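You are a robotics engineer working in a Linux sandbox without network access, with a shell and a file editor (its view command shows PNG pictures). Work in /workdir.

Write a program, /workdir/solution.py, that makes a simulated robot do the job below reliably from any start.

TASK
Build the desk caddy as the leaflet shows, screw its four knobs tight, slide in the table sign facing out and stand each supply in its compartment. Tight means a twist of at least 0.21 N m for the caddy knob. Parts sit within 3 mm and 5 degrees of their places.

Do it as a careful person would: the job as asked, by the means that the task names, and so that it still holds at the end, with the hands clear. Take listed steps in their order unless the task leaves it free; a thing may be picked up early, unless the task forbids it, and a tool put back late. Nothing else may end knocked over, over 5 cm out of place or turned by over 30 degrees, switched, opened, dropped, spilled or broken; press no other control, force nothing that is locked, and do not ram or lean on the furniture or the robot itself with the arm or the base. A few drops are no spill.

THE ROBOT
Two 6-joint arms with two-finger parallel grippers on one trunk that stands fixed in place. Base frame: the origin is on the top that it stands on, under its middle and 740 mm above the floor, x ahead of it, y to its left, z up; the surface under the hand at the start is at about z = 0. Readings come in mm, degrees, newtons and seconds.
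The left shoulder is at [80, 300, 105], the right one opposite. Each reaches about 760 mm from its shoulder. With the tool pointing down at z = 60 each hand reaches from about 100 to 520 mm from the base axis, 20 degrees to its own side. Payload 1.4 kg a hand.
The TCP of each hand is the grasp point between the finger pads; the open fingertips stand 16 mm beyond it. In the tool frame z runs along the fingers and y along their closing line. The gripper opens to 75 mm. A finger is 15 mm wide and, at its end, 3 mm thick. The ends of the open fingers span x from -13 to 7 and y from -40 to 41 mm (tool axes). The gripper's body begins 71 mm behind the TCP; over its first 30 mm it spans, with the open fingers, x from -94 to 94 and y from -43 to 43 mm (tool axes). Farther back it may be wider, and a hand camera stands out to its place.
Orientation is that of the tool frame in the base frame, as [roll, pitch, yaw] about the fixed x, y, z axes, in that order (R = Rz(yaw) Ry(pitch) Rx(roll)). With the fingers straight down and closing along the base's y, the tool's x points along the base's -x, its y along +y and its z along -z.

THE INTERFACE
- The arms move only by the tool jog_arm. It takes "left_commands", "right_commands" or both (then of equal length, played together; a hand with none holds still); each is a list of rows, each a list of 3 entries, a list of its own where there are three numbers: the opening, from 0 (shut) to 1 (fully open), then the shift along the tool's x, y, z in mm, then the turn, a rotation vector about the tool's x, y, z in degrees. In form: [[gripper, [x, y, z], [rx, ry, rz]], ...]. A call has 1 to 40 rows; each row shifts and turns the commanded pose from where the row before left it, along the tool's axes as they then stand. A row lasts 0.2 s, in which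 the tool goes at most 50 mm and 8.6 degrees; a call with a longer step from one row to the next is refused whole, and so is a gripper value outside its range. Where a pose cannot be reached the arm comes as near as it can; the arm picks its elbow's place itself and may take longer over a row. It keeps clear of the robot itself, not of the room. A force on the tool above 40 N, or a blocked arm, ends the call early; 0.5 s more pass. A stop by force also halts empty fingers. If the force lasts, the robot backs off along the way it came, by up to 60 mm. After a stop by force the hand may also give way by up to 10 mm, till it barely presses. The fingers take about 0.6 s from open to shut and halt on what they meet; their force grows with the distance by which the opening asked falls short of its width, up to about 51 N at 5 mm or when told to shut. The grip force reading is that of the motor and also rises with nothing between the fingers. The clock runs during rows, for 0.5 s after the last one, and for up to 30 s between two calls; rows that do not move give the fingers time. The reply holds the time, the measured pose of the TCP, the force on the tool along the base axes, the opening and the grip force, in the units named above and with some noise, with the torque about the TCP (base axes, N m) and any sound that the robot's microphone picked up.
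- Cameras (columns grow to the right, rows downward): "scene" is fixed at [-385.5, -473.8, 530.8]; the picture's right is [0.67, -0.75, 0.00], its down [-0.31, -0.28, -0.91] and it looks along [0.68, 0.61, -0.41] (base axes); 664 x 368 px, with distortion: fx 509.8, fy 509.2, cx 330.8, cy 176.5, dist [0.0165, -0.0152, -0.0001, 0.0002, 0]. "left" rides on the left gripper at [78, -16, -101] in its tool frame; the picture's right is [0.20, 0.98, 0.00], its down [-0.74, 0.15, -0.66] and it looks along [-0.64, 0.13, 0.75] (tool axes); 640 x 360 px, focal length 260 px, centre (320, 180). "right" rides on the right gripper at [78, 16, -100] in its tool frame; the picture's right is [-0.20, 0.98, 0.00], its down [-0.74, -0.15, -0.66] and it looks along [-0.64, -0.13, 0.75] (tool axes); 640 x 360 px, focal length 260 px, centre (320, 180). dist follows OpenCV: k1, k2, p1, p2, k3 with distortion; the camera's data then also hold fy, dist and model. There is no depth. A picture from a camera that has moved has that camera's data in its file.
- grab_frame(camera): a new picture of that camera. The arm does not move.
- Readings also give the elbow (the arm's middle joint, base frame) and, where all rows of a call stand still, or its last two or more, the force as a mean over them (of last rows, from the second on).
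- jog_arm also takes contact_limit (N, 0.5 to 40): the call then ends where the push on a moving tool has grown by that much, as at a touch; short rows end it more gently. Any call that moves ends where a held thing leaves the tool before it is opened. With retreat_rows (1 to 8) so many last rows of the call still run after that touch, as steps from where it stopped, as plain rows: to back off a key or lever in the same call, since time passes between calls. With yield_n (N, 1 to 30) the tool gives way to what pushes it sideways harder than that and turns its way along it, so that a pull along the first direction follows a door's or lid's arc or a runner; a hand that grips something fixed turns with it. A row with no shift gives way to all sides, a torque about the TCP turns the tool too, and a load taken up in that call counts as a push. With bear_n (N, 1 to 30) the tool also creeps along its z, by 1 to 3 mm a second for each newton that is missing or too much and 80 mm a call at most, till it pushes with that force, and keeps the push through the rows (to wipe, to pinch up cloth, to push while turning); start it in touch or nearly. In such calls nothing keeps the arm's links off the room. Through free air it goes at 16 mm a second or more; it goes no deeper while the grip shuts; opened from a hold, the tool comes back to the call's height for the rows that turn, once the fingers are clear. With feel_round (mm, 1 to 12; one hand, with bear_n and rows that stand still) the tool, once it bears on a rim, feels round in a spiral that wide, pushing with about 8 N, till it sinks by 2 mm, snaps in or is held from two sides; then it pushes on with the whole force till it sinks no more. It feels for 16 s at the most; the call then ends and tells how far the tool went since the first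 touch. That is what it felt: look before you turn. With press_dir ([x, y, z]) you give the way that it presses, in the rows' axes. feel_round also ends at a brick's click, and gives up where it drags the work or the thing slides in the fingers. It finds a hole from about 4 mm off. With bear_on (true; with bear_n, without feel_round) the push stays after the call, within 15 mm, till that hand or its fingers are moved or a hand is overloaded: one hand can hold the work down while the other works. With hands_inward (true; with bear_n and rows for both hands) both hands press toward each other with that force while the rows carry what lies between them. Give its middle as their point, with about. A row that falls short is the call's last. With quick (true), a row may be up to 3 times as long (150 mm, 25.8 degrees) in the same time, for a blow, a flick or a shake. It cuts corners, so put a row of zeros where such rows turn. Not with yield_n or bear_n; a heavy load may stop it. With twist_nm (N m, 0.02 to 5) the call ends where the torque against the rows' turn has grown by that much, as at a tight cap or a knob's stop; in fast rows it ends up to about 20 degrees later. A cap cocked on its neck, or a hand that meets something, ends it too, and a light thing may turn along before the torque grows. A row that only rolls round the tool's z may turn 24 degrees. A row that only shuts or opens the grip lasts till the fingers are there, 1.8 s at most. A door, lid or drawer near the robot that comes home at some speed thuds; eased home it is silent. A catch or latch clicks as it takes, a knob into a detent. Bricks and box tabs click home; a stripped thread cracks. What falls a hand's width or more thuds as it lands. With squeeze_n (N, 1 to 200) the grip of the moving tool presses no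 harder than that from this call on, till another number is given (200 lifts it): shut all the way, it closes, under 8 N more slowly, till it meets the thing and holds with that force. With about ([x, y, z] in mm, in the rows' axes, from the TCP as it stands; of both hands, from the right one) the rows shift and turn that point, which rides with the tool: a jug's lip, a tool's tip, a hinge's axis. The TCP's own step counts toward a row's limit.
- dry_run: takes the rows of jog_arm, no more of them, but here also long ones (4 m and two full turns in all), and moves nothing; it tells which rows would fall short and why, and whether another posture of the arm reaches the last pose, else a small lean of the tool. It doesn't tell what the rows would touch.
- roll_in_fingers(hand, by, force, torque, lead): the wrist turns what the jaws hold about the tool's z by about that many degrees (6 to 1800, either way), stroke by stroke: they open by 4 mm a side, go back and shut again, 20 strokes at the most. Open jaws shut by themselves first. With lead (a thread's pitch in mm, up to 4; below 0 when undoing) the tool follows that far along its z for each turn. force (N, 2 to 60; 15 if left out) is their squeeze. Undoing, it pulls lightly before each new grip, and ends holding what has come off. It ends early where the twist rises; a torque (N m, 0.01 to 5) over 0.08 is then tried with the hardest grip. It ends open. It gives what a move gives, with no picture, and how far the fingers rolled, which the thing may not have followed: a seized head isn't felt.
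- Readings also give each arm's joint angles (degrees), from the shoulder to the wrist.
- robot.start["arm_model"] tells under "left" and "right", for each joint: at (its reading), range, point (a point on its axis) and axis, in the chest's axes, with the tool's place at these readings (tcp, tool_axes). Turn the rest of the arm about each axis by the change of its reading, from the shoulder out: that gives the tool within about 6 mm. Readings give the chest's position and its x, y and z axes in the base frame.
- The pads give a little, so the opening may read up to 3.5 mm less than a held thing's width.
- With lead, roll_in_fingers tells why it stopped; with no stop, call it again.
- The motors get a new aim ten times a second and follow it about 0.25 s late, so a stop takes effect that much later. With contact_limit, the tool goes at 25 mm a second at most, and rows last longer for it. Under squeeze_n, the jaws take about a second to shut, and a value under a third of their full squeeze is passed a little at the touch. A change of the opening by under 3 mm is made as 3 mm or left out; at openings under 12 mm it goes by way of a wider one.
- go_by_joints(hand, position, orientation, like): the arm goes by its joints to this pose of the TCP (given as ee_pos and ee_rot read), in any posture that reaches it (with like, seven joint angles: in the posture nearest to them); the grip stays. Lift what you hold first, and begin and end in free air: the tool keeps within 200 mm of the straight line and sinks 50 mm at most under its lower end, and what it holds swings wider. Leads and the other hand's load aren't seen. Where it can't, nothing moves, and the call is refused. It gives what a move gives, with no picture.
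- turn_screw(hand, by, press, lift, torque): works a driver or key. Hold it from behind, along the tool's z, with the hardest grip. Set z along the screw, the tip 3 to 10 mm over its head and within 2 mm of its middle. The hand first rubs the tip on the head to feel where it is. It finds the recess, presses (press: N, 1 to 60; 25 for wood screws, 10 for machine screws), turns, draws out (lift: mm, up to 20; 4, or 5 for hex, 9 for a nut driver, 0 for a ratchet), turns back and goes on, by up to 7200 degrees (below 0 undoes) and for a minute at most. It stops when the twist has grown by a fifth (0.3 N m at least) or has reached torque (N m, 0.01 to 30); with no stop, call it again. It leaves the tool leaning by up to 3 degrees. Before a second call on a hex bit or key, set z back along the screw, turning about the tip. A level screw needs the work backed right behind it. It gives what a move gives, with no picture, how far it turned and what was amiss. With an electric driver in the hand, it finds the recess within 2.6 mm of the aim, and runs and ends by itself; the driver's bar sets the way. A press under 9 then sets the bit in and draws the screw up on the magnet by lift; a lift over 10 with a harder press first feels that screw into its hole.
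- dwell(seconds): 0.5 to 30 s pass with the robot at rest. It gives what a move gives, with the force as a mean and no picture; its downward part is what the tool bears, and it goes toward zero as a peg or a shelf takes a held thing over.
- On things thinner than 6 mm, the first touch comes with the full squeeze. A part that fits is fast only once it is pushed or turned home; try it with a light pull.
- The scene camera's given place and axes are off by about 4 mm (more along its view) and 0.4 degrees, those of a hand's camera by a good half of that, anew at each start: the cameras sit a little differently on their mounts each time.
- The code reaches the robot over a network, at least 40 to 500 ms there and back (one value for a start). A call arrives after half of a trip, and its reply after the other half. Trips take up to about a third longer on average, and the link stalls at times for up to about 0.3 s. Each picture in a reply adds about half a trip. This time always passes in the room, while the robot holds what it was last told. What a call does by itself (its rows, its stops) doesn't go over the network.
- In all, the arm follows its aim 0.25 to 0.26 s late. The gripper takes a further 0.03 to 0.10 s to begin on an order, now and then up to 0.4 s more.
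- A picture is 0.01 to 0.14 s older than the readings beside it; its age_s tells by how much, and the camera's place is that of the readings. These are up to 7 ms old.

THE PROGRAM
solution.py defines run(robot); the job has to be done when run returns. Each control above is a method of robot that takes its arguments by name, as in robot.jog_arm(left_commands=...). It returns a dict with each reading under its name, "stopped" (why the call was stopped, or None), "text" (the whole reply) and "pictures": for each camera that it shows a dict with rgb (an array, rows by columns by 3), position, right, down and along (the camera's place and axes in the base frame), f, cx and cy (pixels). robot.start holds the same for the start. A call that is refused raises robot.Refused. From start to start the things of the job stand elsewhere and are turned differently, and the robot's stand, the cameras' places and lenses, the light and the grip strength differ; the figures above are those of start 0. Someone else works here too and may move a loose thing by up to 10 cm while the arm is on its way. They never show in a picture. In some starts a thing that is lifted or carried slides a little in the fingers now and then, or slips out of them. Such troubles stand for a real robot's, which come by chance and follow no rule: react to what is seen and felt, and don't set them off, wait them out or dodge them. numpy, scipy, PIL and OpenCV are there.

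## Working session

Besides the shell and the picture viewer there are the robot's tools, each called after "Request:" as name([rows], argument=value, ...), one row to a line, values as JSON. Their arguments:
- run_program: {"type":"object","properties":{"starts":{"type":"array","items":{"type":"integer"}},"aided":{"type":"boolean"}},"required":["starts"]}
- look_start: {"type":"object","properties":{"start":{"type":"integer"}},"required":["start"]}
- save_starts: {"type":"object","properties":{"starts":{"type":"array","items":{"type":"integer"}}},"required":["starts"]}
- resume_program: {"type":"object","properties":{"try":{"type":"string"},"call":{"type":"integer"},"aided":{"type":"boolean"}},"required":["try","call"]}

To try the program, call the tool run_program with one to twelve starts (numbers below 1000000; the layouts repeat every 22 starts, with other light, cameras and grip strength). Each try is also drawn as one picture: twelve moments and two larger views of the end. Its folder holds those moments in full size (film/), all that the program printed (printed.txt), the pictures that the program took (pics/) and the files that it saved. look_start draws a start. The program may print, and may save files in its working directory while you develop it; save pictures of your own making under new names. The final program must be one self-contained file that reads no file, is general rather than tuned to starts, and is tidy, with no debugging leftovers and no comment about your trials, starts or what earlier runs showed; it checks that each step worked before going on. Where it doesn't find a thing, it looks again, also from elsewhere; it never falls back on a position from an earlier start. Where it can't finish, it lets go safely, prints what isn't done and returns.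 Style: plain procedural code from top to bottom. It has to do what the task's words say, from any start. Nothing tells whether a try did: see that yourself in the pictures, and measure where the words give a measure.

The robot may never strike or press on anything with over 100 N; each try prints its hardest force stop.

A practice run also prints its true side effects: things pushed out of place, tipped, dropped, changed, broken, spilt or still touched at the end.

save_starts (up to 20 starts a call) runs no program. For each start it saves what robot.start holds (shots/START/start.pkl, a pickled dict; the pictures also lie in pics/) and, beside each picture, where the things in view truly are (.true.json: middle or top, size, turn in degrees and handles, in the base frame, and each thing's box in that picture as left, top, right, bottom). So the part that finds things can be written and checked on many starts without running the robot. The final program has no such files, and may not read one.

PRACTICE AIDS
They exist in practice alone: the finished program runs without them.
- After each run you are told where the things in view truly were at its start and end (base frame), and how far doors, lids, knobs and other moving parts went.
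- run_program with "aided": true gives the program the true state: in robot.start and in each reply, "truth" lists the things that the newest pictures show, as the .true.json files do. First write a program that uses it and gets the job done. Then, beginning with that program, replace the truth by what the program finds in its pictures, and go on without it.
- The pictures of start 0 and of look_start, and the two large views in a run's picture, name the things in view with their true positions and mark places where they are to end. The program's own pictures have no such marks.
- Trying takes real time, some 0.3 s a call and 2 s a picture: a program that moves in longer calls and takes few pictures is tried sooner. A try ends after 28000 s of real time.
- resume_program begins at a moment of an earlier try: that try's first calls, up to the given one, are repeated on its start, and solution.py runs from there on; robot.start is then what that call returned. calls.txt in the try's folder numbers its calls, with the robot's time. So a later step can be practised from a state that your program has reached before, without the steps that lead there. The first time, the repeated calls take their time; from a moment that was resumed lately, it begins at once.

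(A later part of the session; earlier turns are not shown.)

```bash
cd /workdir && cat src/i_skills.py
```

```text
# ---------------------------------------------------------------- taking and letting go

AT_GRASP = [2.2, 2.2, 2.2, 2, 2, 2.5]


def shows(job, view, thing, span):
    """Fits a standing thing to this view, looking wider if need be; tells whether it is there."""
    return locate(job, view, thing, span, 6) or locate(job, view, thing, 48, 3)


def see(job, view, thing, span=6):
    if not shows(job, view, thing, span):
        thing["state"] = "lost"
        raise RuntimeError(f"the {thing['name']} is not where it was")


def see_held(job, view):
    thing = job["held"][view["hand"]]
    if not locate_in_hand(job, view, thing):
        raise RuntimeError(f"the {thing['name']} does not sit in the fingers as it should")


def reach_round(job, hand, thing, grasp, part):
    """Brings the open fingers to this grasp, guided by the camera; gives up if the thing stands otherwise than planned."""
    planned, lags = thing["pose"], []
    before = backed_off(job, hand, planned @ grasp, part["standoff"])
    short = inv(planned) @ backed_off(job, hand, planned @ grasp, SHORT)
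    job["opening"][hand] = part["thickness"] + WAY_IN
    travel(job, hand, joints_to_reach(job, hand, before))
    for attempt in range(8):
        view = look(job, hand)
        see(job, view, thing, 6 if attempt else 28)
        at = thing["pose"] @ grasp
        if not is_near(planned, thing["pose"], 10):
            move_straight(job, hand, before)
            return False
        way = joints_to_reach(job, hand, np.array([thing["pose"] @ short, at, drawn_up(job, hand, at, thing)]))
        if not attempt and not would_follow(job, hand, way):
            job["failed at"][hand].append(way[1])
            return False
        miss = offset(thing["pose"] @ short, view["tool"])
        note("reach miss", miss)
        if (np.abs(miss) < np.array([1.8, 1.5, 4, 1.3, 1.3, 1.3]) * (1 + attempt / 8)).all():
            move_straight(job, hand, at @ inv(view["tool"]) @ true_pose(job, hand, job["aim"][hand]), 8, 3)
            if settle(job, hand, at, AT_GRASP):
                return True
            break
        approach(job, hand, thing["pose"] @ short, lags, -8 * at[:3, Z])
    raise RuntimeError(f"the hand does not settle over the {thing['name']}")


def shut_on(job, hand, thickness, squeeze=200):
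    """Shuts the fingers; tells whether they hold something of this thickness."""
    set_opening(job, hand, 0, rest=6, squeeze_n=squeeze)
    width = job["reading"][hand + "_gripper_width"]
    note("width", width, thickness)
    return max(1.2, thickness - 4) < width < thickness + 2.5


def take(job, hand, thing, grasp):
    """Picks up a standing thing, unless the hand has it already; tells whether it stood and is held as planned."""
    if job["held"][hand]:
        return True
    if not reach_round(job, hand, thing, grasp, thing):
        return False
    view = look(job, hand)
    locate(job, view, thing)
    note("at grasp", offset(thing["pose"] @ grasp, view["tool"]))
    if not shut_on(job, hand, thing["thickness"] + askew(thing, grasp) / 6, 10 if askew(thing, grasp) > 3 else thing["squeeze"]):
        raise RuntimeError(f"the fingers missed the {thing['name']}")
    grip = flat_grip(flattened(thing, grasp), inv(thing["pose"]) @ view["tool"])
    thing.update({"state": "held", "grip": grip, "flat grip": grip, "fits": [], "taken at": thing["pose"], "tries": 0})
    job["held"][hand] = thing
    start = true_pose(job, hand, job["aim"][hand])
    move_straight(job, hand, eased(job, hand, raised(start, LIFT), start[Z, 3], -1), 8)
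    move_straight(job, hand, drawn_up(job, hand, start, thing), 8, squeeze_n=thing["squeeze"])
    see_held(job, look(job, hand))
    if is_near(grip, thing["grip"], 4):
        thing["taken at"] = view["tool"] @ thing["grip"]
    return is_near(grip, thing["grip"], 8)


def note_sag(job, hand):
    """Notes how far the free hand hangs under its aim."""
    job["sag"] = -held_up(job, hand)


def open_up(job, hand, thickness):
    """Takes the push off and opens the fingers a little."""
    carry_on(job, hand, [0, 0, held_up(job, hand) + job["sag"]])
    set_opening(job, hand, thickness + WAY_OUT, rest=3)


def let_go(job, hand):
    thing = job["held"][hand]
    open_up(job, hand, thing["thickness"])
    job["held"][hand], thing["state"] = None, "lost"
    carry_on(job, hand, [0, 0, 45], mm=12)


def set_down(job, hand, spot):
    """Puts the held thing on the table, or back in its rack."""
    thing, lags = job["held"][hand], []
    travel(job, hand, joints_to_reach(job, hand, raised(spot, 40) @ inv(thing["grip"])))
    for _ in range(3):
        see_held(job, look(job, hand))
        approach(job, hand, raised(spot, 12 + 6 * thing["rack"]) @ inv(thing["grip"]), lags, [0, 0, 10])
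    note_sag(job, hand)
    if not thing["rack"]:
        carry_on(job, hand, [0, 0, (spot - true_pose(job, hand) @ thing["grip"])[Z, 3] - 5], mm=4)
    elif not slide_down(job, hand, inv(job["caddy"]["pose"]) @ spot, 18, 0, 5):
        thing["taken at"] = thing["taken at"] @ upright(*job["random"].normal(0, [2.5, 1.5]))
        raise RuntimeError(f"the {thing['name']} does not go back into its rack")
    let_go(job, hand)
    thing.update(state="loose", pose=spot, rest=thing["rests"][int(spot[Z, Z] < 0.5)])
    see(job, look(job, hand), thing, 12)


def relay(job, hand, thing, grasp, spot):
    if take(job, hand, thing, grasp):
        set_down(job, hand, spot)


def slide_caddy(job, hand, part, grasp, goal):
    """Slides and turns the caddy on the table by one of its parts."""
    caddy = job["caddy"]
    if not reach_round(job, hand, caddy, grasp, part):
        return
    note_sag(job, hand)
    shut_on(job, hand, part["thickness"])
    path, aim = slide_path(caddy["pose"], goal), true_pose(job, hand, job["aim"][hand])
    drive(job, hand, joints_to_reach(job, hand, path @ inv(caddy["pose"]) @ aim))
    caddy["pose"] = levelled(true_pose(job, hand) @ inv(grasp), np.eye(4))
    open_up(job, hand, part["thickness"])
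    carry_on(job, hand, [0, 0, 50], mm=12)
    see(job, look(job, hand), caddy, 16)


# ---------------------------------------------------------------- putting things into the caddy

SEARCH = [(0, 0), (0, 0), (0, 0.8), (0, -0.8), (0.8, 0), (-0.8, 0), (0.8, 1.4), (-0.8, -1.4)]


def from_seat(job, hand, seat, q=None):
    """How far the held thing is from its seat in the caddy, along and about the seat's axes."""
    return offset(job["caddy"]["pose"] @ seat, true_pose(job, hand, q) @ job["held"][hand]["grip"])


def line_up(job, hand, place, lags):
    """Brings the held thing to this place over the caddy, guided by the camera."""
    thing, caddy = job["held"][hand], job["caddy"]
    for attempt in range(10):
        approach(job, hand, caddy["pose"] @ place @ inv(thing["grip"]), lags, [0, 0, 10])
        view = look(job, hand)
        see(job, view, caddy)
        see_held(job, view)
        miss = from_seat(job, hand, place)
        note("line up miss", miss)
        if (np.abs(miss) < np.array([0.9, 0.8, 2.5, 0.9, 0.9, 0.7 if has_heading(thing) else 9]) * (1 + attempt / 6)).all():
            return note_sag(job, hand)
    raise RuntimeError(f"the {thing['name']} does not settle over its seat")


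def lower_to(job, hand, seat, height):
    """Leads the held thing toward this height over its seat; tells how high it has come to rest."""
    carry_on(job, hand, [0, 0, height - from_seat(job, hand, seat, job["aim"][hand])[Z] + job["sag"]], mm=4)
    note("lower", height, from_seat(job, hand, seat), job["reading"][hand + "_wrist_force"])
    return from_seat(job, hand, seat)[Z]


def jiggle(job, hand, seat, size):
    """Shifts and turns the held thing a little each way, to free it from an edge."""
    frame, start = job["caddy"]["pose"] @ seat, true_pose(job, hand, job["aim"][hand])
    steps = size * np.array([(1, 0, 0), (0, 1, 0.4), (-1, 0, 0), (0, -1, -0.4), (0.7, 0.7, -0.4), (-0.7, -0.7, 0.4), (0.3, 0.3, 0), (0, 0, 0)])
    drive(job, hand, joints_to_reach(job, hand, np.array([frame @ upright(x, y, 0, yaw) @ inv(frame) @ start for x, y, yaw in steps])))
    note("jiggle", from_seat(job, hand, seat))
    return from_seat(job, hand, seat)[Z]


def slide_down(job, hand, seat, start, end, slack):
    """Leads the held thing down between two heights, freeing it where it catches; tells whether it got there."""
    for height in np.linspace(start, end, int((start - end) / 9) + 2)[1:]:
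        reached = lower_to(job, hand, seat, height - 3 * (height == end))
        allowed = height + (slack if height == end else max(slack, 3.5))
        for size in (1.3, 2.5, 4):
            if reached > allowed:
                reached = jiggle(job, hand, seat, size)
        if reached > allowed:
            return False
    return True


def enter_level(job, hand, seat, lags, _):
    entry = job["held"][hand]["entry"]
    line_up(job, hand, raised(seat, entry + 3), lags)
    return lower_to(job, hand, seat, entry - 7) < entry - 3.5


def enter_by_corner(job, hand, seat, lags, end):
    """Dips one corner of a plate into its groove, pushes it home there and brings the other corner down."""
    plate = job["held"][hand]
    half, mouth = plate["model"]["bounds"][1][X], raised(seat, plate["entry"])

    def place(x, y, z, slant, yaw):
        tilt = end * slant * np.degrees(np.arcsin(4 / half))
        return mouth @ pose([end * (half + x), y, z], spin(Z, yaw) @ spin(Y, tilt)) @ pose([-end * half, 0, 0])

    def postures(keys):
        return joints_to_reach(job, hand, job["caddy"]["pose"] @ np.array([place(*key) for key in keys]) @ inv(plate["grip"]))

    def lead(*keys):
        """Leads the plate through these places; tells the heights of its two corners over the mouth."""
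        steps = [k for a, b in zip(keys, keys[1:]) for k in np.linspace(a, b, int(np.abs(np.subtract(a, b)).max() / 1.5) + 3)[1:]]
        drive(job, hand, postures(steps) + usual_lag(lags))
        corners = apply(inv(job["caddy"]["pose"] @ mouth) @ true_pose(job, hand) @ plate["grip"], np.outer([end, -end], [half, 0, 0]))
        note("corners", corners[0, X] * end - half, corners[:, Y], corners[:, Z], job["reading"][hand + "_wrist_force"])
        return corners[:, Z]

    room, other_room = (joint_room(postures([(0, 0, z, slant, 0) for z in (-6, 13)])).min() for slant in (1, -1))
    if room < min(other_room, 3):
        end = -end
    over, dipped, level = (-1.8, 0, 3, 1, 0), (-1.8, 0, -5.5, 1, 0), (2.5, 0, -6, 0, 0)
    line_up(job, hand, place(*over), lags)
    if lead(over, dipped)[0] > -3 and lead(dipped, (-1.8, 3, -5.5, 1, 0), (-1.8, -3, -5.5, 1, 0), dipped)[0] > -3:
        return False
    if lead(dipped, (3, 0, -6, 1, 0), level).max() > -3:
        lead(level, (2.5, 0, -6, 0, 2.2), (2.5, 0, -6, 0, -2.2), level)
    return lead(level, (0, 0, -9, 0, 0)).max() < -3.5


def insert(job, hand, seat):
    """Feels for the mouth of the seat and slides the held thing in."""
    thing, lags = job["held"][hand], []
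    for attempt, (x, y) in enumerate(SEARCH):
        enter = enter_by_corner if thing["rack"] else enter_level
        if (enter(job, hand, seat @ upright(x, y), lags, (-1) ** attempt)
                and slide_down(job, hand, seat, thing["entry"] - 9, thing["release"], thing["slack"] + 0.4 * attempt)):
            return
        lower_to(job, hand, seat, thing["entry"] + 12)
    raise RuntimeError(f"the {thing['name']} does not go in")


def is_seated(job, view, thing, place):
    """Tells whether the view shows the thing at this place in the caddy."""
    expected = job["caddy"]["pose"] @ place
    bodies = [dict(thing, pose=expected)] + scene(job, view, dict(thing, pose=expected))[1:]
    share = fit(view, bodies, [1, 1, 4, 1, 1, 1 if has_heading(thing) else 1e-3], stages=ROUGH_TO_FINE[1:])
    miss = offset(expected, bodies[0]["pose"])
    note("seated", thing["name"], share, colour_share(view, bodies), miss)
    return share > 0.3 and colour_match(view, bodies, share) > 0.3 and np.abs(miss).max() < 4.5


def check_seated(job, hand, thing, place):
    """Looks whether the thing that was let go sits at this place in the caddy, also from other sides."""
    view = look(job, hand)
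    for _ in range(3):
        if shows(job, view, job["caddy"], 12) and is_seated(job, view, thing, place):
            return
        view, = look_over(job, hand, apply(job["caddy"]["pose"], CADDY_OUTLINE), 1, [view]) or [view]
    raise RuntimeError(f"the {thing['name']} does not sit in its seat")


def build_in(job, thing, seat, state):
    thing.update(state=state, seat=seat)
    job["caddy"]["model"] = joined([(BASE, np.eye(4))] + [(t["model"], t["seat"]) for t in job["things"] if is_in(t)])


def build(job, hand, thing, grasp, seat):
    """Takes a thing, puts it into its seat and checks that it is there."""
    caddy, threaded = job["caddy"], bool(thing["swing"])
    if not take(job, hand, thing, grasp):
        return
    travel(job, hand, joints_to_reach(job, hand, caddy["pose"] @ raised(seat, waiting_height(job, thing)) @ inv(thing["grip"])))
    planned, grip = caddy["pose"], thing["grip"]
    view = look(job, hand)
    see(job, view, caddy, 16)
    see_held(job, view)
    if not (is_near(planned, caddy["pose"], 15) and is_near(grip, thing["grip"], 8)):
        return
    checkpoint(job, "over the seat " + thing["name"])
    thing["tries"] += 1
    move_straight(job, hand, caddy["pose"] @ raised(seat, thing["entry"] + 16) @ inv(thing["grip"]), 15)
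    (start_thread if threaded else insert)(job, hand, seat)
    let_go(job, hand)
    check_seated(job, hand, thing, raised(seat, THREAD * threaded))
    build_in(job, thing, seat, "started" if threaded else "built")


# ---------------------------------------------------------------- screwing the knobs

THREAD, PULL, FREE_TURNS, MOST_TURNS = 6.0, 11, 5.6, 9
IDLE_TWIST, SNUG, TIGHT, JAMMED = 0.08, 0.12, 0.29, 0.7
AT_KNOB = [2.2, 2.2, 1.5, 2, 2, 4]


def twist_on(job, hand):
    return job["reading"][hand + "_moment"][Z]


def turn_round(job, hand, start, angles, force=0, middle=np.zeros(3), **options):
    """Turns the aim from start through these clockwise angles round a point of the tool; tells whether a twist ended that."""
    axis = pose(apply(start, middle))
    path = pressing(job, hand, axis @ pose(R=spin(Z, -angles)) @ inv(axis) @ start, force)
    grown = drive(job, hand, path[np.minimum.accumulate(may_take(hand, path, job["reading"][hand + "_gripper_width"], 2))], **options)
    note("turn", angles[-1], grown, twist_on(job, hand), job["reading"][hand + "_wrist_force"], job["reading"][hand + "_gripper_width"], (inv(job["caddy"]["pose"]) @ true_pose(job, hand))[Z, 3] - RIM - 0.6, job["reading"][hand + "_moment"][:2], np.cross((job["caddy"]["pose"] - start)[:3, 3], [0, 0, force * 0.0006])[:2], offset(start, true_pose(job, hand)))
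    return grown


def angles_up_to(degrees, step):
    return np.linspace(0, degrees, int(degrees / step + 1.99))


def comes_along(job, hand, seat):
    """Pulls lightly at the held knob; tells whether the caddy rises with it, or at least is not seen to stay."""
    caddy, knob = job["caddy"], job["held"][hand]
    for pull in (PULL, 2 * PULL):
        lower_to(job, hand, seat, THREAD + pull)
        view, fits = look(job, hand), []
        for rise in (0, pull / 2):
            seen = dict(caddy, pose=raised(caddy["pose"], rise))
            share = fit(view, [seen] + scene(job, view, caddy)[1:], [4, 4, 8, 3, 3, 3])
            fits.append((share, offset(seen["pose"] @ seat, knob["pose"])[Z]))
        note("pull", np.array(fits).ravel())
        if max(fits)[0] < 0.45 or max(fits)[1] < THREAD + pull / 2:
            return True
    return False


def start_thread(job, hand, seat):
    """Sets the knob on its stud, gives it a first turn and tries whether the thread has caught."""
    knob = job["held"][hand]
    line_up(job, hand, raised(seat, knob["entry"] + 4), [])
    lower_to(job, hand, seat, THREAD - 4)
    jiggle(job, hand, seat, 1.8)
    knob.update(state="threaded", seat=seat, turned=-knob["swing"][-1], idle=[IDLE_TWIST], twists=[0], pulls=0)
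    turn_round(job, hand, true_pose(job, hand, job["aim"][hand]), angles_up_to(knob["turned"], STROKE_STEP)[1:], middle=knob["grip"][:3, 3])
    if not comes_along(job, hand, seat):
        knob["state"] = "held"
        raise RuntimeError("the knob's thread has not caught")
    lower_to(job, hand, seat, THREAD - 1)


def is_tight(knob):
    """Whether the knob has borne enough twist; a little less will do once it has been pulled at several times."""
    twists = sorted(knob["twists"])
    return max(np.mean(twists[-3:]), twists[-1] - 0.06) > TIGHT - 0.02 * np.clip(knob["pulls"] - 2, 0, 2)


def pull_tight(job, hand, knob, start):
    """Turns a snug knob on in small steps and notes the twist beyond that of idle turning; tells whether it is snug indeed."""
    idle = max(IDLE_TWIST, np.median(knob["idle"]))
    for step in range(10):
        turn_round(job, hand, start, 3.5 * (step + np.array([0, 0.5, 1])), min(15 + knob["pulls"], PRESS))
        knob["twists"].append(twist_on(job, hand) - idle)
        if is_tight(knob):
            break
    note("PULLED", np.array(knob["twists"][-step - 1:]), idle)
    snug = max(knob["twists"][-step - 1:]) > SNUG
    knob["pulls"] += snug
    return snug


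def tighten(job, hand, knob, grasps):
    """Turns a knob through these grasps, stroke by stroke, till it is snug, and then pulls it tight."""
    caddy, stroke, snug = job["caddy"], STROKE_STEP * (len(grasps) - 1), knob["pulls"] > 0
    if not reach_round(job, hand, caddy, grasps[0], knob):
        return
    while settle(job, hand, caddy["pose"] @ grasps[0], AT_KNOB):
        if knob["turned"] > MOST_TURNS * 360:
            raise RuntimeError("the knob does not come tight")
        if not shut_on(job, hand, knob["thickness"]):
            build_in(job, knob, None, "lost")
            raise RuntimeError("the knob is not on its stud")
        start = true_pose(job, hand, job["aim"][hand])
        if snug:
            snug = pull_tight(job, hand, knob, start)
        elif knob["turned"] + stroke < FREE_TURNS * 360:
            snug = turn_round(job, hand, start, angles_up_to(stroke, 3 * STROKE_STEP), 4, quick=True, twist_nm=JAMMED)
            knob["idle"].append(twist_on(job, hand))
        else:
            turn_round(job, hand, start, np.zeros(1), 11)
            snug = turn_round(job, hand, start, angles_up_to(stroke, STROKE_STEP)[1:], 11, twist_nm=SNUG)
        angle = wrap(yaw_of(start @ inv(true_pose(job, hand))) - 150) + 150
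        knob["turned"] += max(30, angle)
        move_straight(job, hand, turned(start, -angle), 12, 8, rest=0)
        job["opening"][hand] = knob["thickness"] + WAY_BACK
        if is_tight(knob):
            knob["state"] = "built"
            drive(job, hand, [], rest=3)
            break
        back = np.r_[[angle] * 3, np.linspace(angle, 0, int(abs(angle) / 22) + 2)]
        drive(job, hand, joints_to_reach(job, hand, raised(turned(start, -back), 1)), quick=True)
        see(job, look(job, hand), caddy, 12)
    carry_on(job, hand, [0, 0, 45], mm=12)
    see(job, look(job, hand), caddy, 12)
```

```bash
cd /workdir && cat src/bb_kinds.py src/g_finding.py src/z_main.py
```

```text
# ---------------------------------------------------------------- the parts and supplies

def grasp_at(point, yaw=0, tilt=0, back=0):
    """The tool's pose in a thing's frame, with the middle of the pads at this point or back from it."""
    return pose(point, spin(Z, yaw) @ spin(Y, -tilt) @ DOWN) @ pose([2, 0, -back])


def grasps_round(height, step, tilts=(-55, -45, -30, -15, 0, 15, 30, 45, 55, 62)):
    return [grasp_at([0, 0, height], yaw, tilt, 9 * (abs(tilt) > 40)) for yaw in range(0, 360, step) for tilt in tilts]


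def leaning(grasps, degrees):
    """The grasps with the hand leaning out of the pads' plane, about the fingertips."""
    tips, across = pose((grasps @ [0, 0, 12, 1])[..., :3]), np.cross([0, 0, 1], grasps[..., :3, Y])
    return tips @ pose(R=Rotation.from_rotvec(across * np.expand_dims(degrees, -1), degrees=True).as_matrix()) @ inv(tips) @ grasps


def is_round(thing):
    return len(thing["model"]["low"]) == 0


def flattened(thing, grasps):
    """The grasps as they are once the thing has turned to lie flat between the pads."""
    grasps = leaning(grasps, np.degrees(np.arcsin(grasps[..., Z, Y])))
    turn = 0.0 if is_round(thing) else wrap(np.degrees(np.arctan2(grasps[..., Y, Y], grasps[..., X, Y])), 90)
    return pose(R=spin(Z, -turn)) @ grasps


def askew(thing, grasps):
    """By how many degrees the thing has to turn between the closing pads."""
    return np.degrees(np.linalg.norm((grasps - flattened(thing, grasps))[..., :3, Y], axis=-1))


def grasps_across(height, xs=(0,), y=0, centred=False):
    """Grasps by the faces of a plate; a centred one has the fingers' broad part in the middle, not their pads."""
    return [upright(x, y, 0, yaw) @ grasp_at([(0.32 * tilt - 9.9) * centred, 0, height], 0, tilt)
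            for x in xs for yaw in (0, 180) for tilt in ((10, 20, 30) if centred else (-15, 0, 10, 20, 30))]


def kind(name, model, marks, grasps, thickness, seats, entry, count=1, look_alike=1,
         rack=False, topples=False, handles=(), squeeze=200, steepest=35, swing=(), release=0, slack=1.8, margin=0):
    """What is known about one kind of thing.

    marks are points inside it, and look_alike counts the turns at which it looks much the same.
    It is found standing, in a rack or by itself, or, if it topples, also on its side, to be turned by an overhand grasp.
    seats are its places in the caddy; it begins to go in at entry above them and is let go within slack of release.
    There the hand may tilt by steepest and must be able to turn by swing.
    handles are grasps by which it can move the caddy once it is built in.
    A hand that passes it keeps off by margin more than usual.
    """
    rests = [pose([0, 0, RACK_FLOOR * rack])] + [pose([0, 0, thickness / 2], spin(Y, 90))] * topples
    return dict(name=name, model=model, marks=np.array(marks, float), colours=set(model["colours"]) - {OTHER},
                grasps=np.array(grasps), overhand=np.array(grasps_round(marks[0][Z] - 5, 180, (-104, -90, -76, 76, 90, 104))),
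                thickness=thickness, seats=np.array(seats), entry=entry, count=count,
                signs=np.zeros(look_alike), rack=rack, rests=rests, handles=np.array(handles),
                squeeze=squeeze, steepest=steepest, swing=swing, release=release, slack=slack, margin=margin,
                standoff=model["bounds"][1][Z] - grasps[0][Z, 3] + 42)


def centred(thing, rest):
    """The thing resting so, with its first mark over the origin."""
    return pose(apply(rest, thing["marks"][0]) * [-1, -1, 0]) @ rest


def rack_of(plate):
    """The part of a rack in which this plate stands."""
    reach = plate["model"]["bounds"][1][X] + 8
    return dict(model=make_model([(-reach, reach, -14, 14, -RACK_FLOOR, 13, BROWN)], step=20), pose=plate["pose"], margin=0)


def plate_marks(middle=44):
    return [(0, 0, middle)] + [(x, 0, z) for x in (-40, -15, 15, 40) for z in (36, 52)]


def wall_kind(name, colour, turn, grasps):
    return kind(name + " wall", WALL[colour], plate_marks(), grasps, 8.8, [upright(0, 0, 0, turn) @ upright(0, -STUD, FLOOR)],
                62.6, look_alike=2, rack=True, handles=grasps_across(56, (-24, 24), centred=True) if colour != RED else ())


def supply_kind(name, model, colour, height, x, y):
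    return kind(name, model, [(0, 0, z) for z in (55, 20, 32, 44, 98)],
                grasps_round(height, 15) + grasps_round(56, 180, (-62, -55, -45, 45, 55, 62)),
                2 * model["cylinders"][:, 2].max(), [upright(x, y, FLOOR, turn) for turn in range(0, 360, 15)], 62,
                topples=True, squeeze=15, slack=6, margin=5) | {"colours": {colour}}


RACK_FLOOR = 5.0
RACK_MARKS = [(x, y, 4) for x in (-22, 0, 22) for y in (-8, 8)]
POSTS = [kind("post", POST, [(0, 0, z) for z in (45, 30, 56)] + [(x, y, 50) for x in (-8, 8) for y in (-8, 8)],
              grasps_round(56, 90) + [grasp_at([0, 0, 59], yaw + turn, tilt, back) for yaw in range(0, 360, 90) for turn in (0, -12, 12)
                                      for tilt, back in ((-30, 13), (-35, 13), (-40, 13), (30, 4), (50, 4), (58, 4))],
              24, [upright(x, y, POCKET_FLOOR, 90 * k) for k, (x, y) in enumerate(CORNERS)], 73.5,
              count=4, look_alike=4, topples=True, handles=grasps_round(56, 90, (-30, -15, 0, 15, 30, 45)))]
WALLS = [wall_kind("red", RED, 0, grasps_across(53.5, y=2.2, centred=True))] + [
    wall_kind(name, colour, turn, grasps_across(46, y=2.2)) for name, colour, turn in
    (("yellow", YELLOW, 90), ("green", GREEN, 180), ("blue", BLUE, 270))]
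LOWERS = [kind("lower divider", LOWER, plate_marks(24), grasps_across(44), 4,
               [upright(0, 0, FLOOR, turn) for turn in (0, 180)], 62, rack=True)]
UPPERS = [kind("upper divider", UPPER, plate_marks(), grasps_across(50, (-25, 25), centred=True), 4,
               [upright(0, 0, FLOOR, turn) for turn in (90, 270)], 62, rack=True)]
KNOBS = [kind("knob", KNOB, [(0, 0, 8)] + [(x, y, 7) for x in (-6, 6) for y in (-6, 6)],
              [grasp_at([0, 0, height], yaw, tilt, 12) @ pose([-2, 0, 0]) for yaw in range(0, 360, 15)
               for tilt, height in ((0, 8), (20, 8), (40, 8), (-20, 9), (-30, 10), (-40, 11))], 27.6,
              [upright(x, y, RIM + 0.6, turn) for x, y in CORNERS for turn in range(0, 360, 15)], 7.4,
              count=4, steepest=5, swing=(-25, -50, -75, -100))]
SIGNS = [kind("table sign", SIGN, [(x, 0, z) for x in (0, -17, 17) for z in (42, 28)],
              [grasp_at([0, 0, 34], yaw, tilt, 17) @ pose([-4, 0, 0]) for yaw in (0, 180) for tilt in (-15, 0, 15, 30)]
              + [leaning(upright(0, 0, 0, yaw) @ grasp_at([x, 0, 41], 0, tilt, 16), lean)
                 for yaw in (0, 180) for x in (0, -12, 12) for tilt in (-22, -28, -34, -40) for lean in range(-18, 19, 6)], 3,
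              [upright(0, -58.45, 38)], 34.3, look_alike=2, rack=True, steepest=42, release=4)]
SUPPLIES = [supply_kind("glue bottle", BOTTLE, TEAL, 82, 25, 25),
            supply_kind("crayon tube", CRAYONS, ORANGE, 88, -25, -25),
            supply_kind("glue stick", STICK, PURPLE, 95, 25, -25),
            supply_kind("pencil tube", PENCILS, BLACK, 98, -25, 25)]
STEPS = [POSTS, WALLS, LOWERS, UPPERS, KNOBS, SIGNS] + [[supply] for supply in SUPPLIES]
KINDS = SUPPLIES + WALLS + UPPERS + LOWERS + SIGNS + POSTS + KNOBS


def table_share(views, points):
    """For each point, how much of the sight of it goes through to the bare table."""
    sight, table = np.zeros((2, len(points)))
    for view in views:
        weight = clear_sight(view, points)
        weight = weight ** 2 * (weight > 0.04)
        sight, table = sight + weight, table + weight * view["like"][TABLE][nearest_pixels(view, points)]
    return table / (sight + 1e-9)


def map_room(job, views):
    """Notes where the leaflets and the walls begin, and where the table is covered by something unknown."""
    for view in views:
        note_cover(job, view)
    places = table_places(10)
    x, y = places[:, 0, X], places[0, :, Y]
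    bare = table_share(views, places.reshape(-1, 3)).reshape(len(x), len(y)) > 0.15
    covered = ~ndimage.binary_opening(bare, np.ones((3, 3))) & (x > NEAREST_LEAFLET)[:, None]
    far = np.where(ndimage.binary_opening(covered, np.ones((7, 9))), x[:, None], x[-1]).min(0) - 5
    job["far edge"], job["back wall"] = (y, ndimage.minimum_filter1d(far, 5)), np.percentile(far, 85)
    lanes = y[bare[x < NEAREST_LEAFLET].mean(0) > 0.25]
    job["side edges"] = (lanes.min(initial=-NEAREST_WALL), lanes.max(initial=NEAREST_WALL))
    job["clutter"] = KDTree(places[~bare][is_vacant(job, places[~bare], 25), :2])


def note_cover(job, view):
    """Notes for each pixel how far off the nearest known thing is that covers it."""
    view["cover"] = np.full(view["rgb"].shape[:2], 1e4, np.float32)
    middles = [(apply(inv(view["camera"]) @ t["pose"], t["model"]["points"].mean(0)), t) for t in standing_things(job)]
    for middle, thing in sorted(middles, key=lambda m: -m[0][Z]):
        if middle[Z] > 80:
            outline = project(view, apply(thing["pose"], thing["model"]["points"])).astype(np.int32)
            cv2.fillConvexPoly(view["cover"], cv2.convexHull(outline), float(middle[Z]))


def clear_sight(view, points):
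    """How well the view shows each point, where no known thing is in the way."""
    depth = apply(inv(view["camera"]), points)[..., Z]
    return sight_of(view["camera"], view["free"], points) * (depth < view["cover"][nearest_pixels(view, points)])


def agreement(views, poses, marks, colours):
    """For each pose, how well the views agree that these marks have one of these colours."""
    points = apply(poses, np.array(marks, float))
    sight, match = np.full(points.shape[:2], 0.1), np.zeros(points.shape[:2])
    for view in views:
        near = np.flatnonzero(sight_of(view["camera"], view["free"], points[:, 0]) > 0.06)
        weight = clear_sight(view, points[near].reshape(-1, 3)).reshape(-1, len(marks))
        image = np.max([widened(view, colour, 4) for colour in colours], 0)
        sight[near] += weight
        match[near] += weight * image[nearest_pixels(view, points[near])].T
    return (match / sight).mean(1)


def grounded(job, places):
    """These places, on the table or on the base."""
    on_base = np.abs(apply(inv(job["caddy"]["pose"]), places)[:, :2]).max(1) < 70
    return np.c_[places[:, :2], FLOOR * on_base]


def is_vacant(job, places, margin=8):
    """Which of these places are not taken by anything known."""
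    spots = grounded(job, places)[:, None] + [0, 0, 9]
    return np.min([gap_to_room(job, spots, 0)] + [gap_to_thing(t, spots, margin) for t in standing_things(job)], 0) > 0


def solitude(job, places):
    """Less than 1 for places within something large and unknown."""
    return 1 - 0.5 * ramp(job["clutter"].query_ball_point(places[:, :2], 60, return_length=True), 20, 50)


def likely_poses(job, views, thing):
    """Where the thing may be, the best first: its colours are there and not round about."""
    marks, colours, (reach, _, length) = thing["marks"], thing["colours"], thing["model"]["bounds"][1]
    rest, places = centred(thing, thing["rest"]), grounded(job, table_places(6).reshape(-1, 3))
    places = places[is_vacant(job, places) & (is_lying(thing) | (places[:, Z] == 0))]
    first = agreement(views, pose(places) @ rest, marks[np.abs(apply(rest, marks)[:, :2]).max(1) < 1], colours)
    first -= agreement(views, pose(places), [(0, 0, 15 + (2 * reach if is_lying(thing) else length))], colours) / 2
    places = places[np.argsort(-first * solitude(job, places))[:max(1, min(700, (first > 0.2).sum()))]]
    poses = (pose(places[:, None], spin(Z, np.arange(0, 360.0, 10 if has_heading(thing) else 360))) @ rest).reshape(-1, 4, 4)
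    about = np.array([*(spin(Z, np.arange(0, 360.0, 90)) @ [reach + 14, 0, 0.7 * length]), (0, 0, length + 14), (0, 0, -14)])
    scores = agreement(views, poses, marks, colours) - agreement(views, poses, about[apply(rest, about)[:, Z] > 0], colours)
    scores *= solitude(job, poses[:, :3, 3])
    if thing["rack"]:
        scores *= ramp(agreement(views, poses, RACK_MARKS, [BROWN]), -0.1, 0.5)
    found = []
    while len(found) < 5 + thing["count"] and scores.max() > 0.15:
        found.append(poses[scores.argmax()])
        note("likely", thing["name"], scores.max(), found[-1][:2, 3], yaw_of(found[-1]))
        scores[np.linalg.norm((poses - found[-1])[:, :2, 3], axis=1) < 35] = 0
    return found


def confirm(job, views, thing):
    """Fits the thing to the views that show its supposed place best; tells how well they bear it out."""
    corners, marks = apply(thing["pose"], np.array(thing["model"]["bounds"])), apply(thing["pose"], thing["marks"])
    sights = np.array([sight_of(v["camera"], v["free"], corners).min() * (clear_sight(v, marks) > 0).mean() for v in views])
    found, matches = [], []
    for n in np.argsort(-sights)[:min(6, (sights > 0.06).sum())]:
        matches.append(locate(job, views[n], thing, 24 if thing["thickness"] > 28 else 12))
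        if matches[-1]:
            found.append([*thing["pose"][:3, 3], yaw_of(thing["pose"] @ inv(thing["rest"]))])
            shift = np.subtract(found, found[-1])
            shift = np.median(np.c_[shift[:, :3], wrap(shift[:, 3], 360 / len(thing["signs"]))], 0)
            thing["pose"] = levelled(pose(shift[:3]) @ turned(thing["pose"], shift[3]), thing["rest"])
    note("confirm", thing["name"], thing["pose"][:2, 3], np.array(matches))
    return sum(sorted(matches)[-3:]) / np.clip(len(matches), 1.3, 3)


def has_room(job, thing):
    """Whether the thing can be where it is supposed to be, without being inside anything known."""
    marks = apply(thing["pose"], thing["marks"])
    return is_vacant(job, marks[:1])[0] and (thing["rack"] or all(gap_to_thing(rack, marks[None], 0) > 0 for rack in job["racks"]))


def find(job, views, kind, least=0.45):
    """Looks in the views for the lost things of this kind, which must match this well; lying ones a little better."""
    for rest in kind["rests"]:
        lost, candidates = [t for t in lost_things(job) if t["name"] == kind["name"]], []
        for view in views if lost else []:
            note_cover(job, view)
        for guess in likely_poses(job, views, dict(lost[0], rest=rest)) if lost else []:
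            seen = dict(lost[0], rest=pose([0, 0, guess[Z, 3]], rest[:3, :3]), pose=guess, signs=0 * lost[0]["signs"], state="loose")
            candidates.append((confirm(job, views, seen), seen))
        for match, seen in sorted(candidates, key=lambda c: -c[0]):
            if lost and match > least + 0.08 * is_lying(seen) and has_room(job, seen):
                lost.pop(0).update(seen)
                job["racks"] += [rack_of(seen)] * seen["rack"]
                note("found", seen["name"], match, seen["pose"][:3, 3], yaw_of(seen["pose"]), seen["signs"])


def lost_things(job):
    return [t for t in job["things"] if t["state"] == "lost"]


def pushed_aside(job):
    """The things that can no longer stand where they were seen, since the caddy has come there."""
    return [t for t in standing_things(job)[1:]
            if not is_lying(t) and gap_to_thing(job["caddy"], raised(t["pose"], 3)[None, :3, 3], t["thickness"] / 2) < -5]


def find_caddy(job, views):
    """Looks in the views for the caddy near where it was."""
    seen = [dict(job["caddy"]) for _ in views]
    matches = [locate(job, view, caddy, 112) for view, caddy in zip(views, seen)]
    if max(matches, default=0) > 0.4:
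        job["caddy"].update(seen[np.argmax(matches)], state="loose")


def look_round(job, places, count, earlier=()):
    """Takes up to count pictures of these places with each hand that is near them."""
    views = []
    for hand in job["hands"]:
        near = places[np.linalg.norm(places - arm_root(hand), axis=1) < 660]
        if len(near) > len(places) / 5:
            views += look_over(job, hand, near[::1 + len(near) // 400], count, [*earlier, *views])
    return views


def survey(job):
    """Maps the table and finds the things on it, with closer looks at all that is not bare table."""
    views = get_bearings(job)
    map_room(job, views)
    for _ in range(3):
        views += look_round(job, np.pad(job["clutter"].data, ((0, 0), (0, 1))), 4, views)
        for least in (0.6, 0.45):
            for kind in KINDS:
                find(job, views, kind, least)
            map_room(job, views)
        if not lost_things(job):
            break
    job["floor"] = OVER_CLUTTER


def search(job, thing):
    """Looks for a lost thing, first round where it was last seen and then farther off."""
    job["floor"], views, places = OVER_EVERYTHING, [], table_places(25).reshape(-1, 3)
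    for hand in [hand for hand in job["hands"] if not job["held"][hand]]:
        job["opening"][hand] = 0
    for radius, count in ((150, 3), (300, 4), (2000, 8)):
        near = places[np.linalg.norm(places - thing.get("pose", job["caddy"]["pose"])[:3, 3], axis=1) < radius]
        views += look_round(job, near[gap_to_room(job, near[:, None], 0) > 0], count, views)
        if thing is job["caddy"]:
            find_caddy(job, views)
        else:
            find(job, views, thing)
        if thing["state"] != "lost":
            job["floor"] = OVER_CLUTTER
            return
    raise RuntimeError(f"the {thing['name']} is nowhere to be seen")


# ---------------------------------------------------------------- the job

def new_job(robot):
    caddy = dict(name="caddy", model=BASE, rest=np.eye(4), signs=np.zeros(1), rack=False, margin=0, state="lost")
    job = {"robot": robot, "reading": robot.start, "random": np.random.default_rng(0), "troubles": 0,
           "caddy": caddy, "things": [caddy] + [dict(kind, state="lost", missing=False) for kind in KINDS for _ in range(kind["count"])],
           "racks": [], "far edge": ([0], [NEAREST_LEAFLET]), "back wall": 600, "side edges": (-NEAREST_WALL, NEAREST_WALL),
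           "floor": OVER_EVERYTHING, "hands": list(SIDE), "at work": None, "held": dict.fromkeys(SIDE),
           "error": dict.fromkeys(SIDE, arm_error(0 * USUAL_ERRORS)), "tint": dict.fromkeys(SIDE, USUAL_TINT),
           "opening": dict.fromkeys(SIDE, 75), "lead": dict.fromkeys(SIDE, np.zeros(6)), "aim known": dict.fromkeys(SIDE, False),
           "failed at": {hand: [] for hand in SIDE}, "aim": {}, "mount": {}}
    for hand in SIDE:
        picture = robot.start["pictures"][hand]
        axes = Rotation.from_matrix(np.array([picture["right"], picture["down"], picture["along"]]).T).as_matrix()
        job["mount"][hand] = inv(read_pose(robot.start, hand)) @ pose(picture["position"], axes)
        job["aim"][hand] = motor_joints(job, hand)
    return job


def attempt(job, action, *arguments):
    """Runs an action and recovers from a mishap; tells whether it went without one."""
    try:
        action(job, *arguments)
        return True
    except (RuntimeError, job["robot"].Refused) as trouble:
        print("Trouble:", trouble)
        if action is not recover:
            attempt(job, recover)
        return False


def recover(job):
    """After a mishap, notes whether the hand still has its thing, lets go of anything else and lifts the hand clear."""
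    hand = job["at work"]
    if hand:
        job["failed at"][hand].append(job["aim"][hand])
        thing, width = job["held"][hand], job["reading"][hand + "_gripper_width"]
        if thing and width < max(1.2, thing["thickness"] - 5):
            job["held"][hand], thing["state"] = None, "lost"
        elif thing and thing["state"] == "threaded":
            job["held"][hand] = None
            build_in(job, thing, thing["seat"], "started")
        if not job["held"][hand] and job["opening"][hand] == 0 and width > 1.2:
            set_opening(job, hand, width + WAY_OUT, rest=3)
        start = true_pose(job, hand, job["aim"][hand])
        path = straight_path(job, hand, start, raised(start, np.clip(150 - start[Z, 3], 5, 70)), 10)
        drive(job, hand, path[np.minimum.accumulate(joint_room(path)) > 1])


def advance(job, things):
    """Does the next action toward building in one of these things; a lost one is looked for at once and again at last."""
    for thing in [job["caddy"]] + things:
        if thing["state"] == "lost" and (thing is job["caddy"] or not thing["missing"] or all(t["missing"] for t in things)):
            thing["missing"] = True
            search(job, thing)
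        thing["missing"] = thing["state"] == "lost"
    for thing in pushed_aside(job):
        thing["state"] = "lost"
        search(job, thing)
    action, plan = choose(job, [t for t in things if t["state"] != "lost"])
    action(job, *plan)


def build_one(job, things):
    """Builds in one of these things, trying again after mishaps; tells whether that worked."""
    job["troubles"] = 0
    forget_failures(job)
    for _ in range(60):
        checkpoint(job, "before " + things[0]["name"])
        job["troubles"] += not attempt(job, advance, things)
        if any(t["state"] == "built" for t in things):
            return True
        if job["troubles"] > 8:
            break
    return False


def do_step(job, kinds):
    """Builds in all things of these kinds; tells whether they are all in."""
    names = [kind["name"] for kind in kinds]
    while True:
        left = [t for t in job["things"] if t["name"] in names and t["state"] != "built"]
        if not left or not build_one(job, left):
            return not left


def put_away(job, hand):
    """Sets down what the hand still holds."""
    spots = free_spots(job, job["held"][hand], 300)
    tools = spots @ inv(job["held"][hand]["grip"])
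    set_down(job, hand, spots[strain(job, hand, np.stack([tools, raised(tools, 50)], 1), 50).argmin()])


def finish_job(job):
    """Frees and parks the hands; a plate that does not go back into its rack is left on the table."""
    for hand in sorted(SIDE, key=lambda hand: hand != job["at work"]):
        for tries in range(4):
            if job["held"][hand]:
                if tries > 1:
                    job["held"][hand].update(rack=False, rests=[np.eye(4)])
                attempt(job, put_away, hand)
        any(attempt(job, park, hand) for _ in range(2))
    left = [t["name"] for t in job["things"][1:] if t["state"] != "built"]
    print("Not done: " + ", ".join(left) if left else "The caddy is built and filled.")


def run(robot):
    job = new_job(robot)
    if any(attempt(job, survey) for _ in range(3)):
        for kinds in STEPS:
            if not do_step(job, kinds):
                break
    finish_job(job)
```

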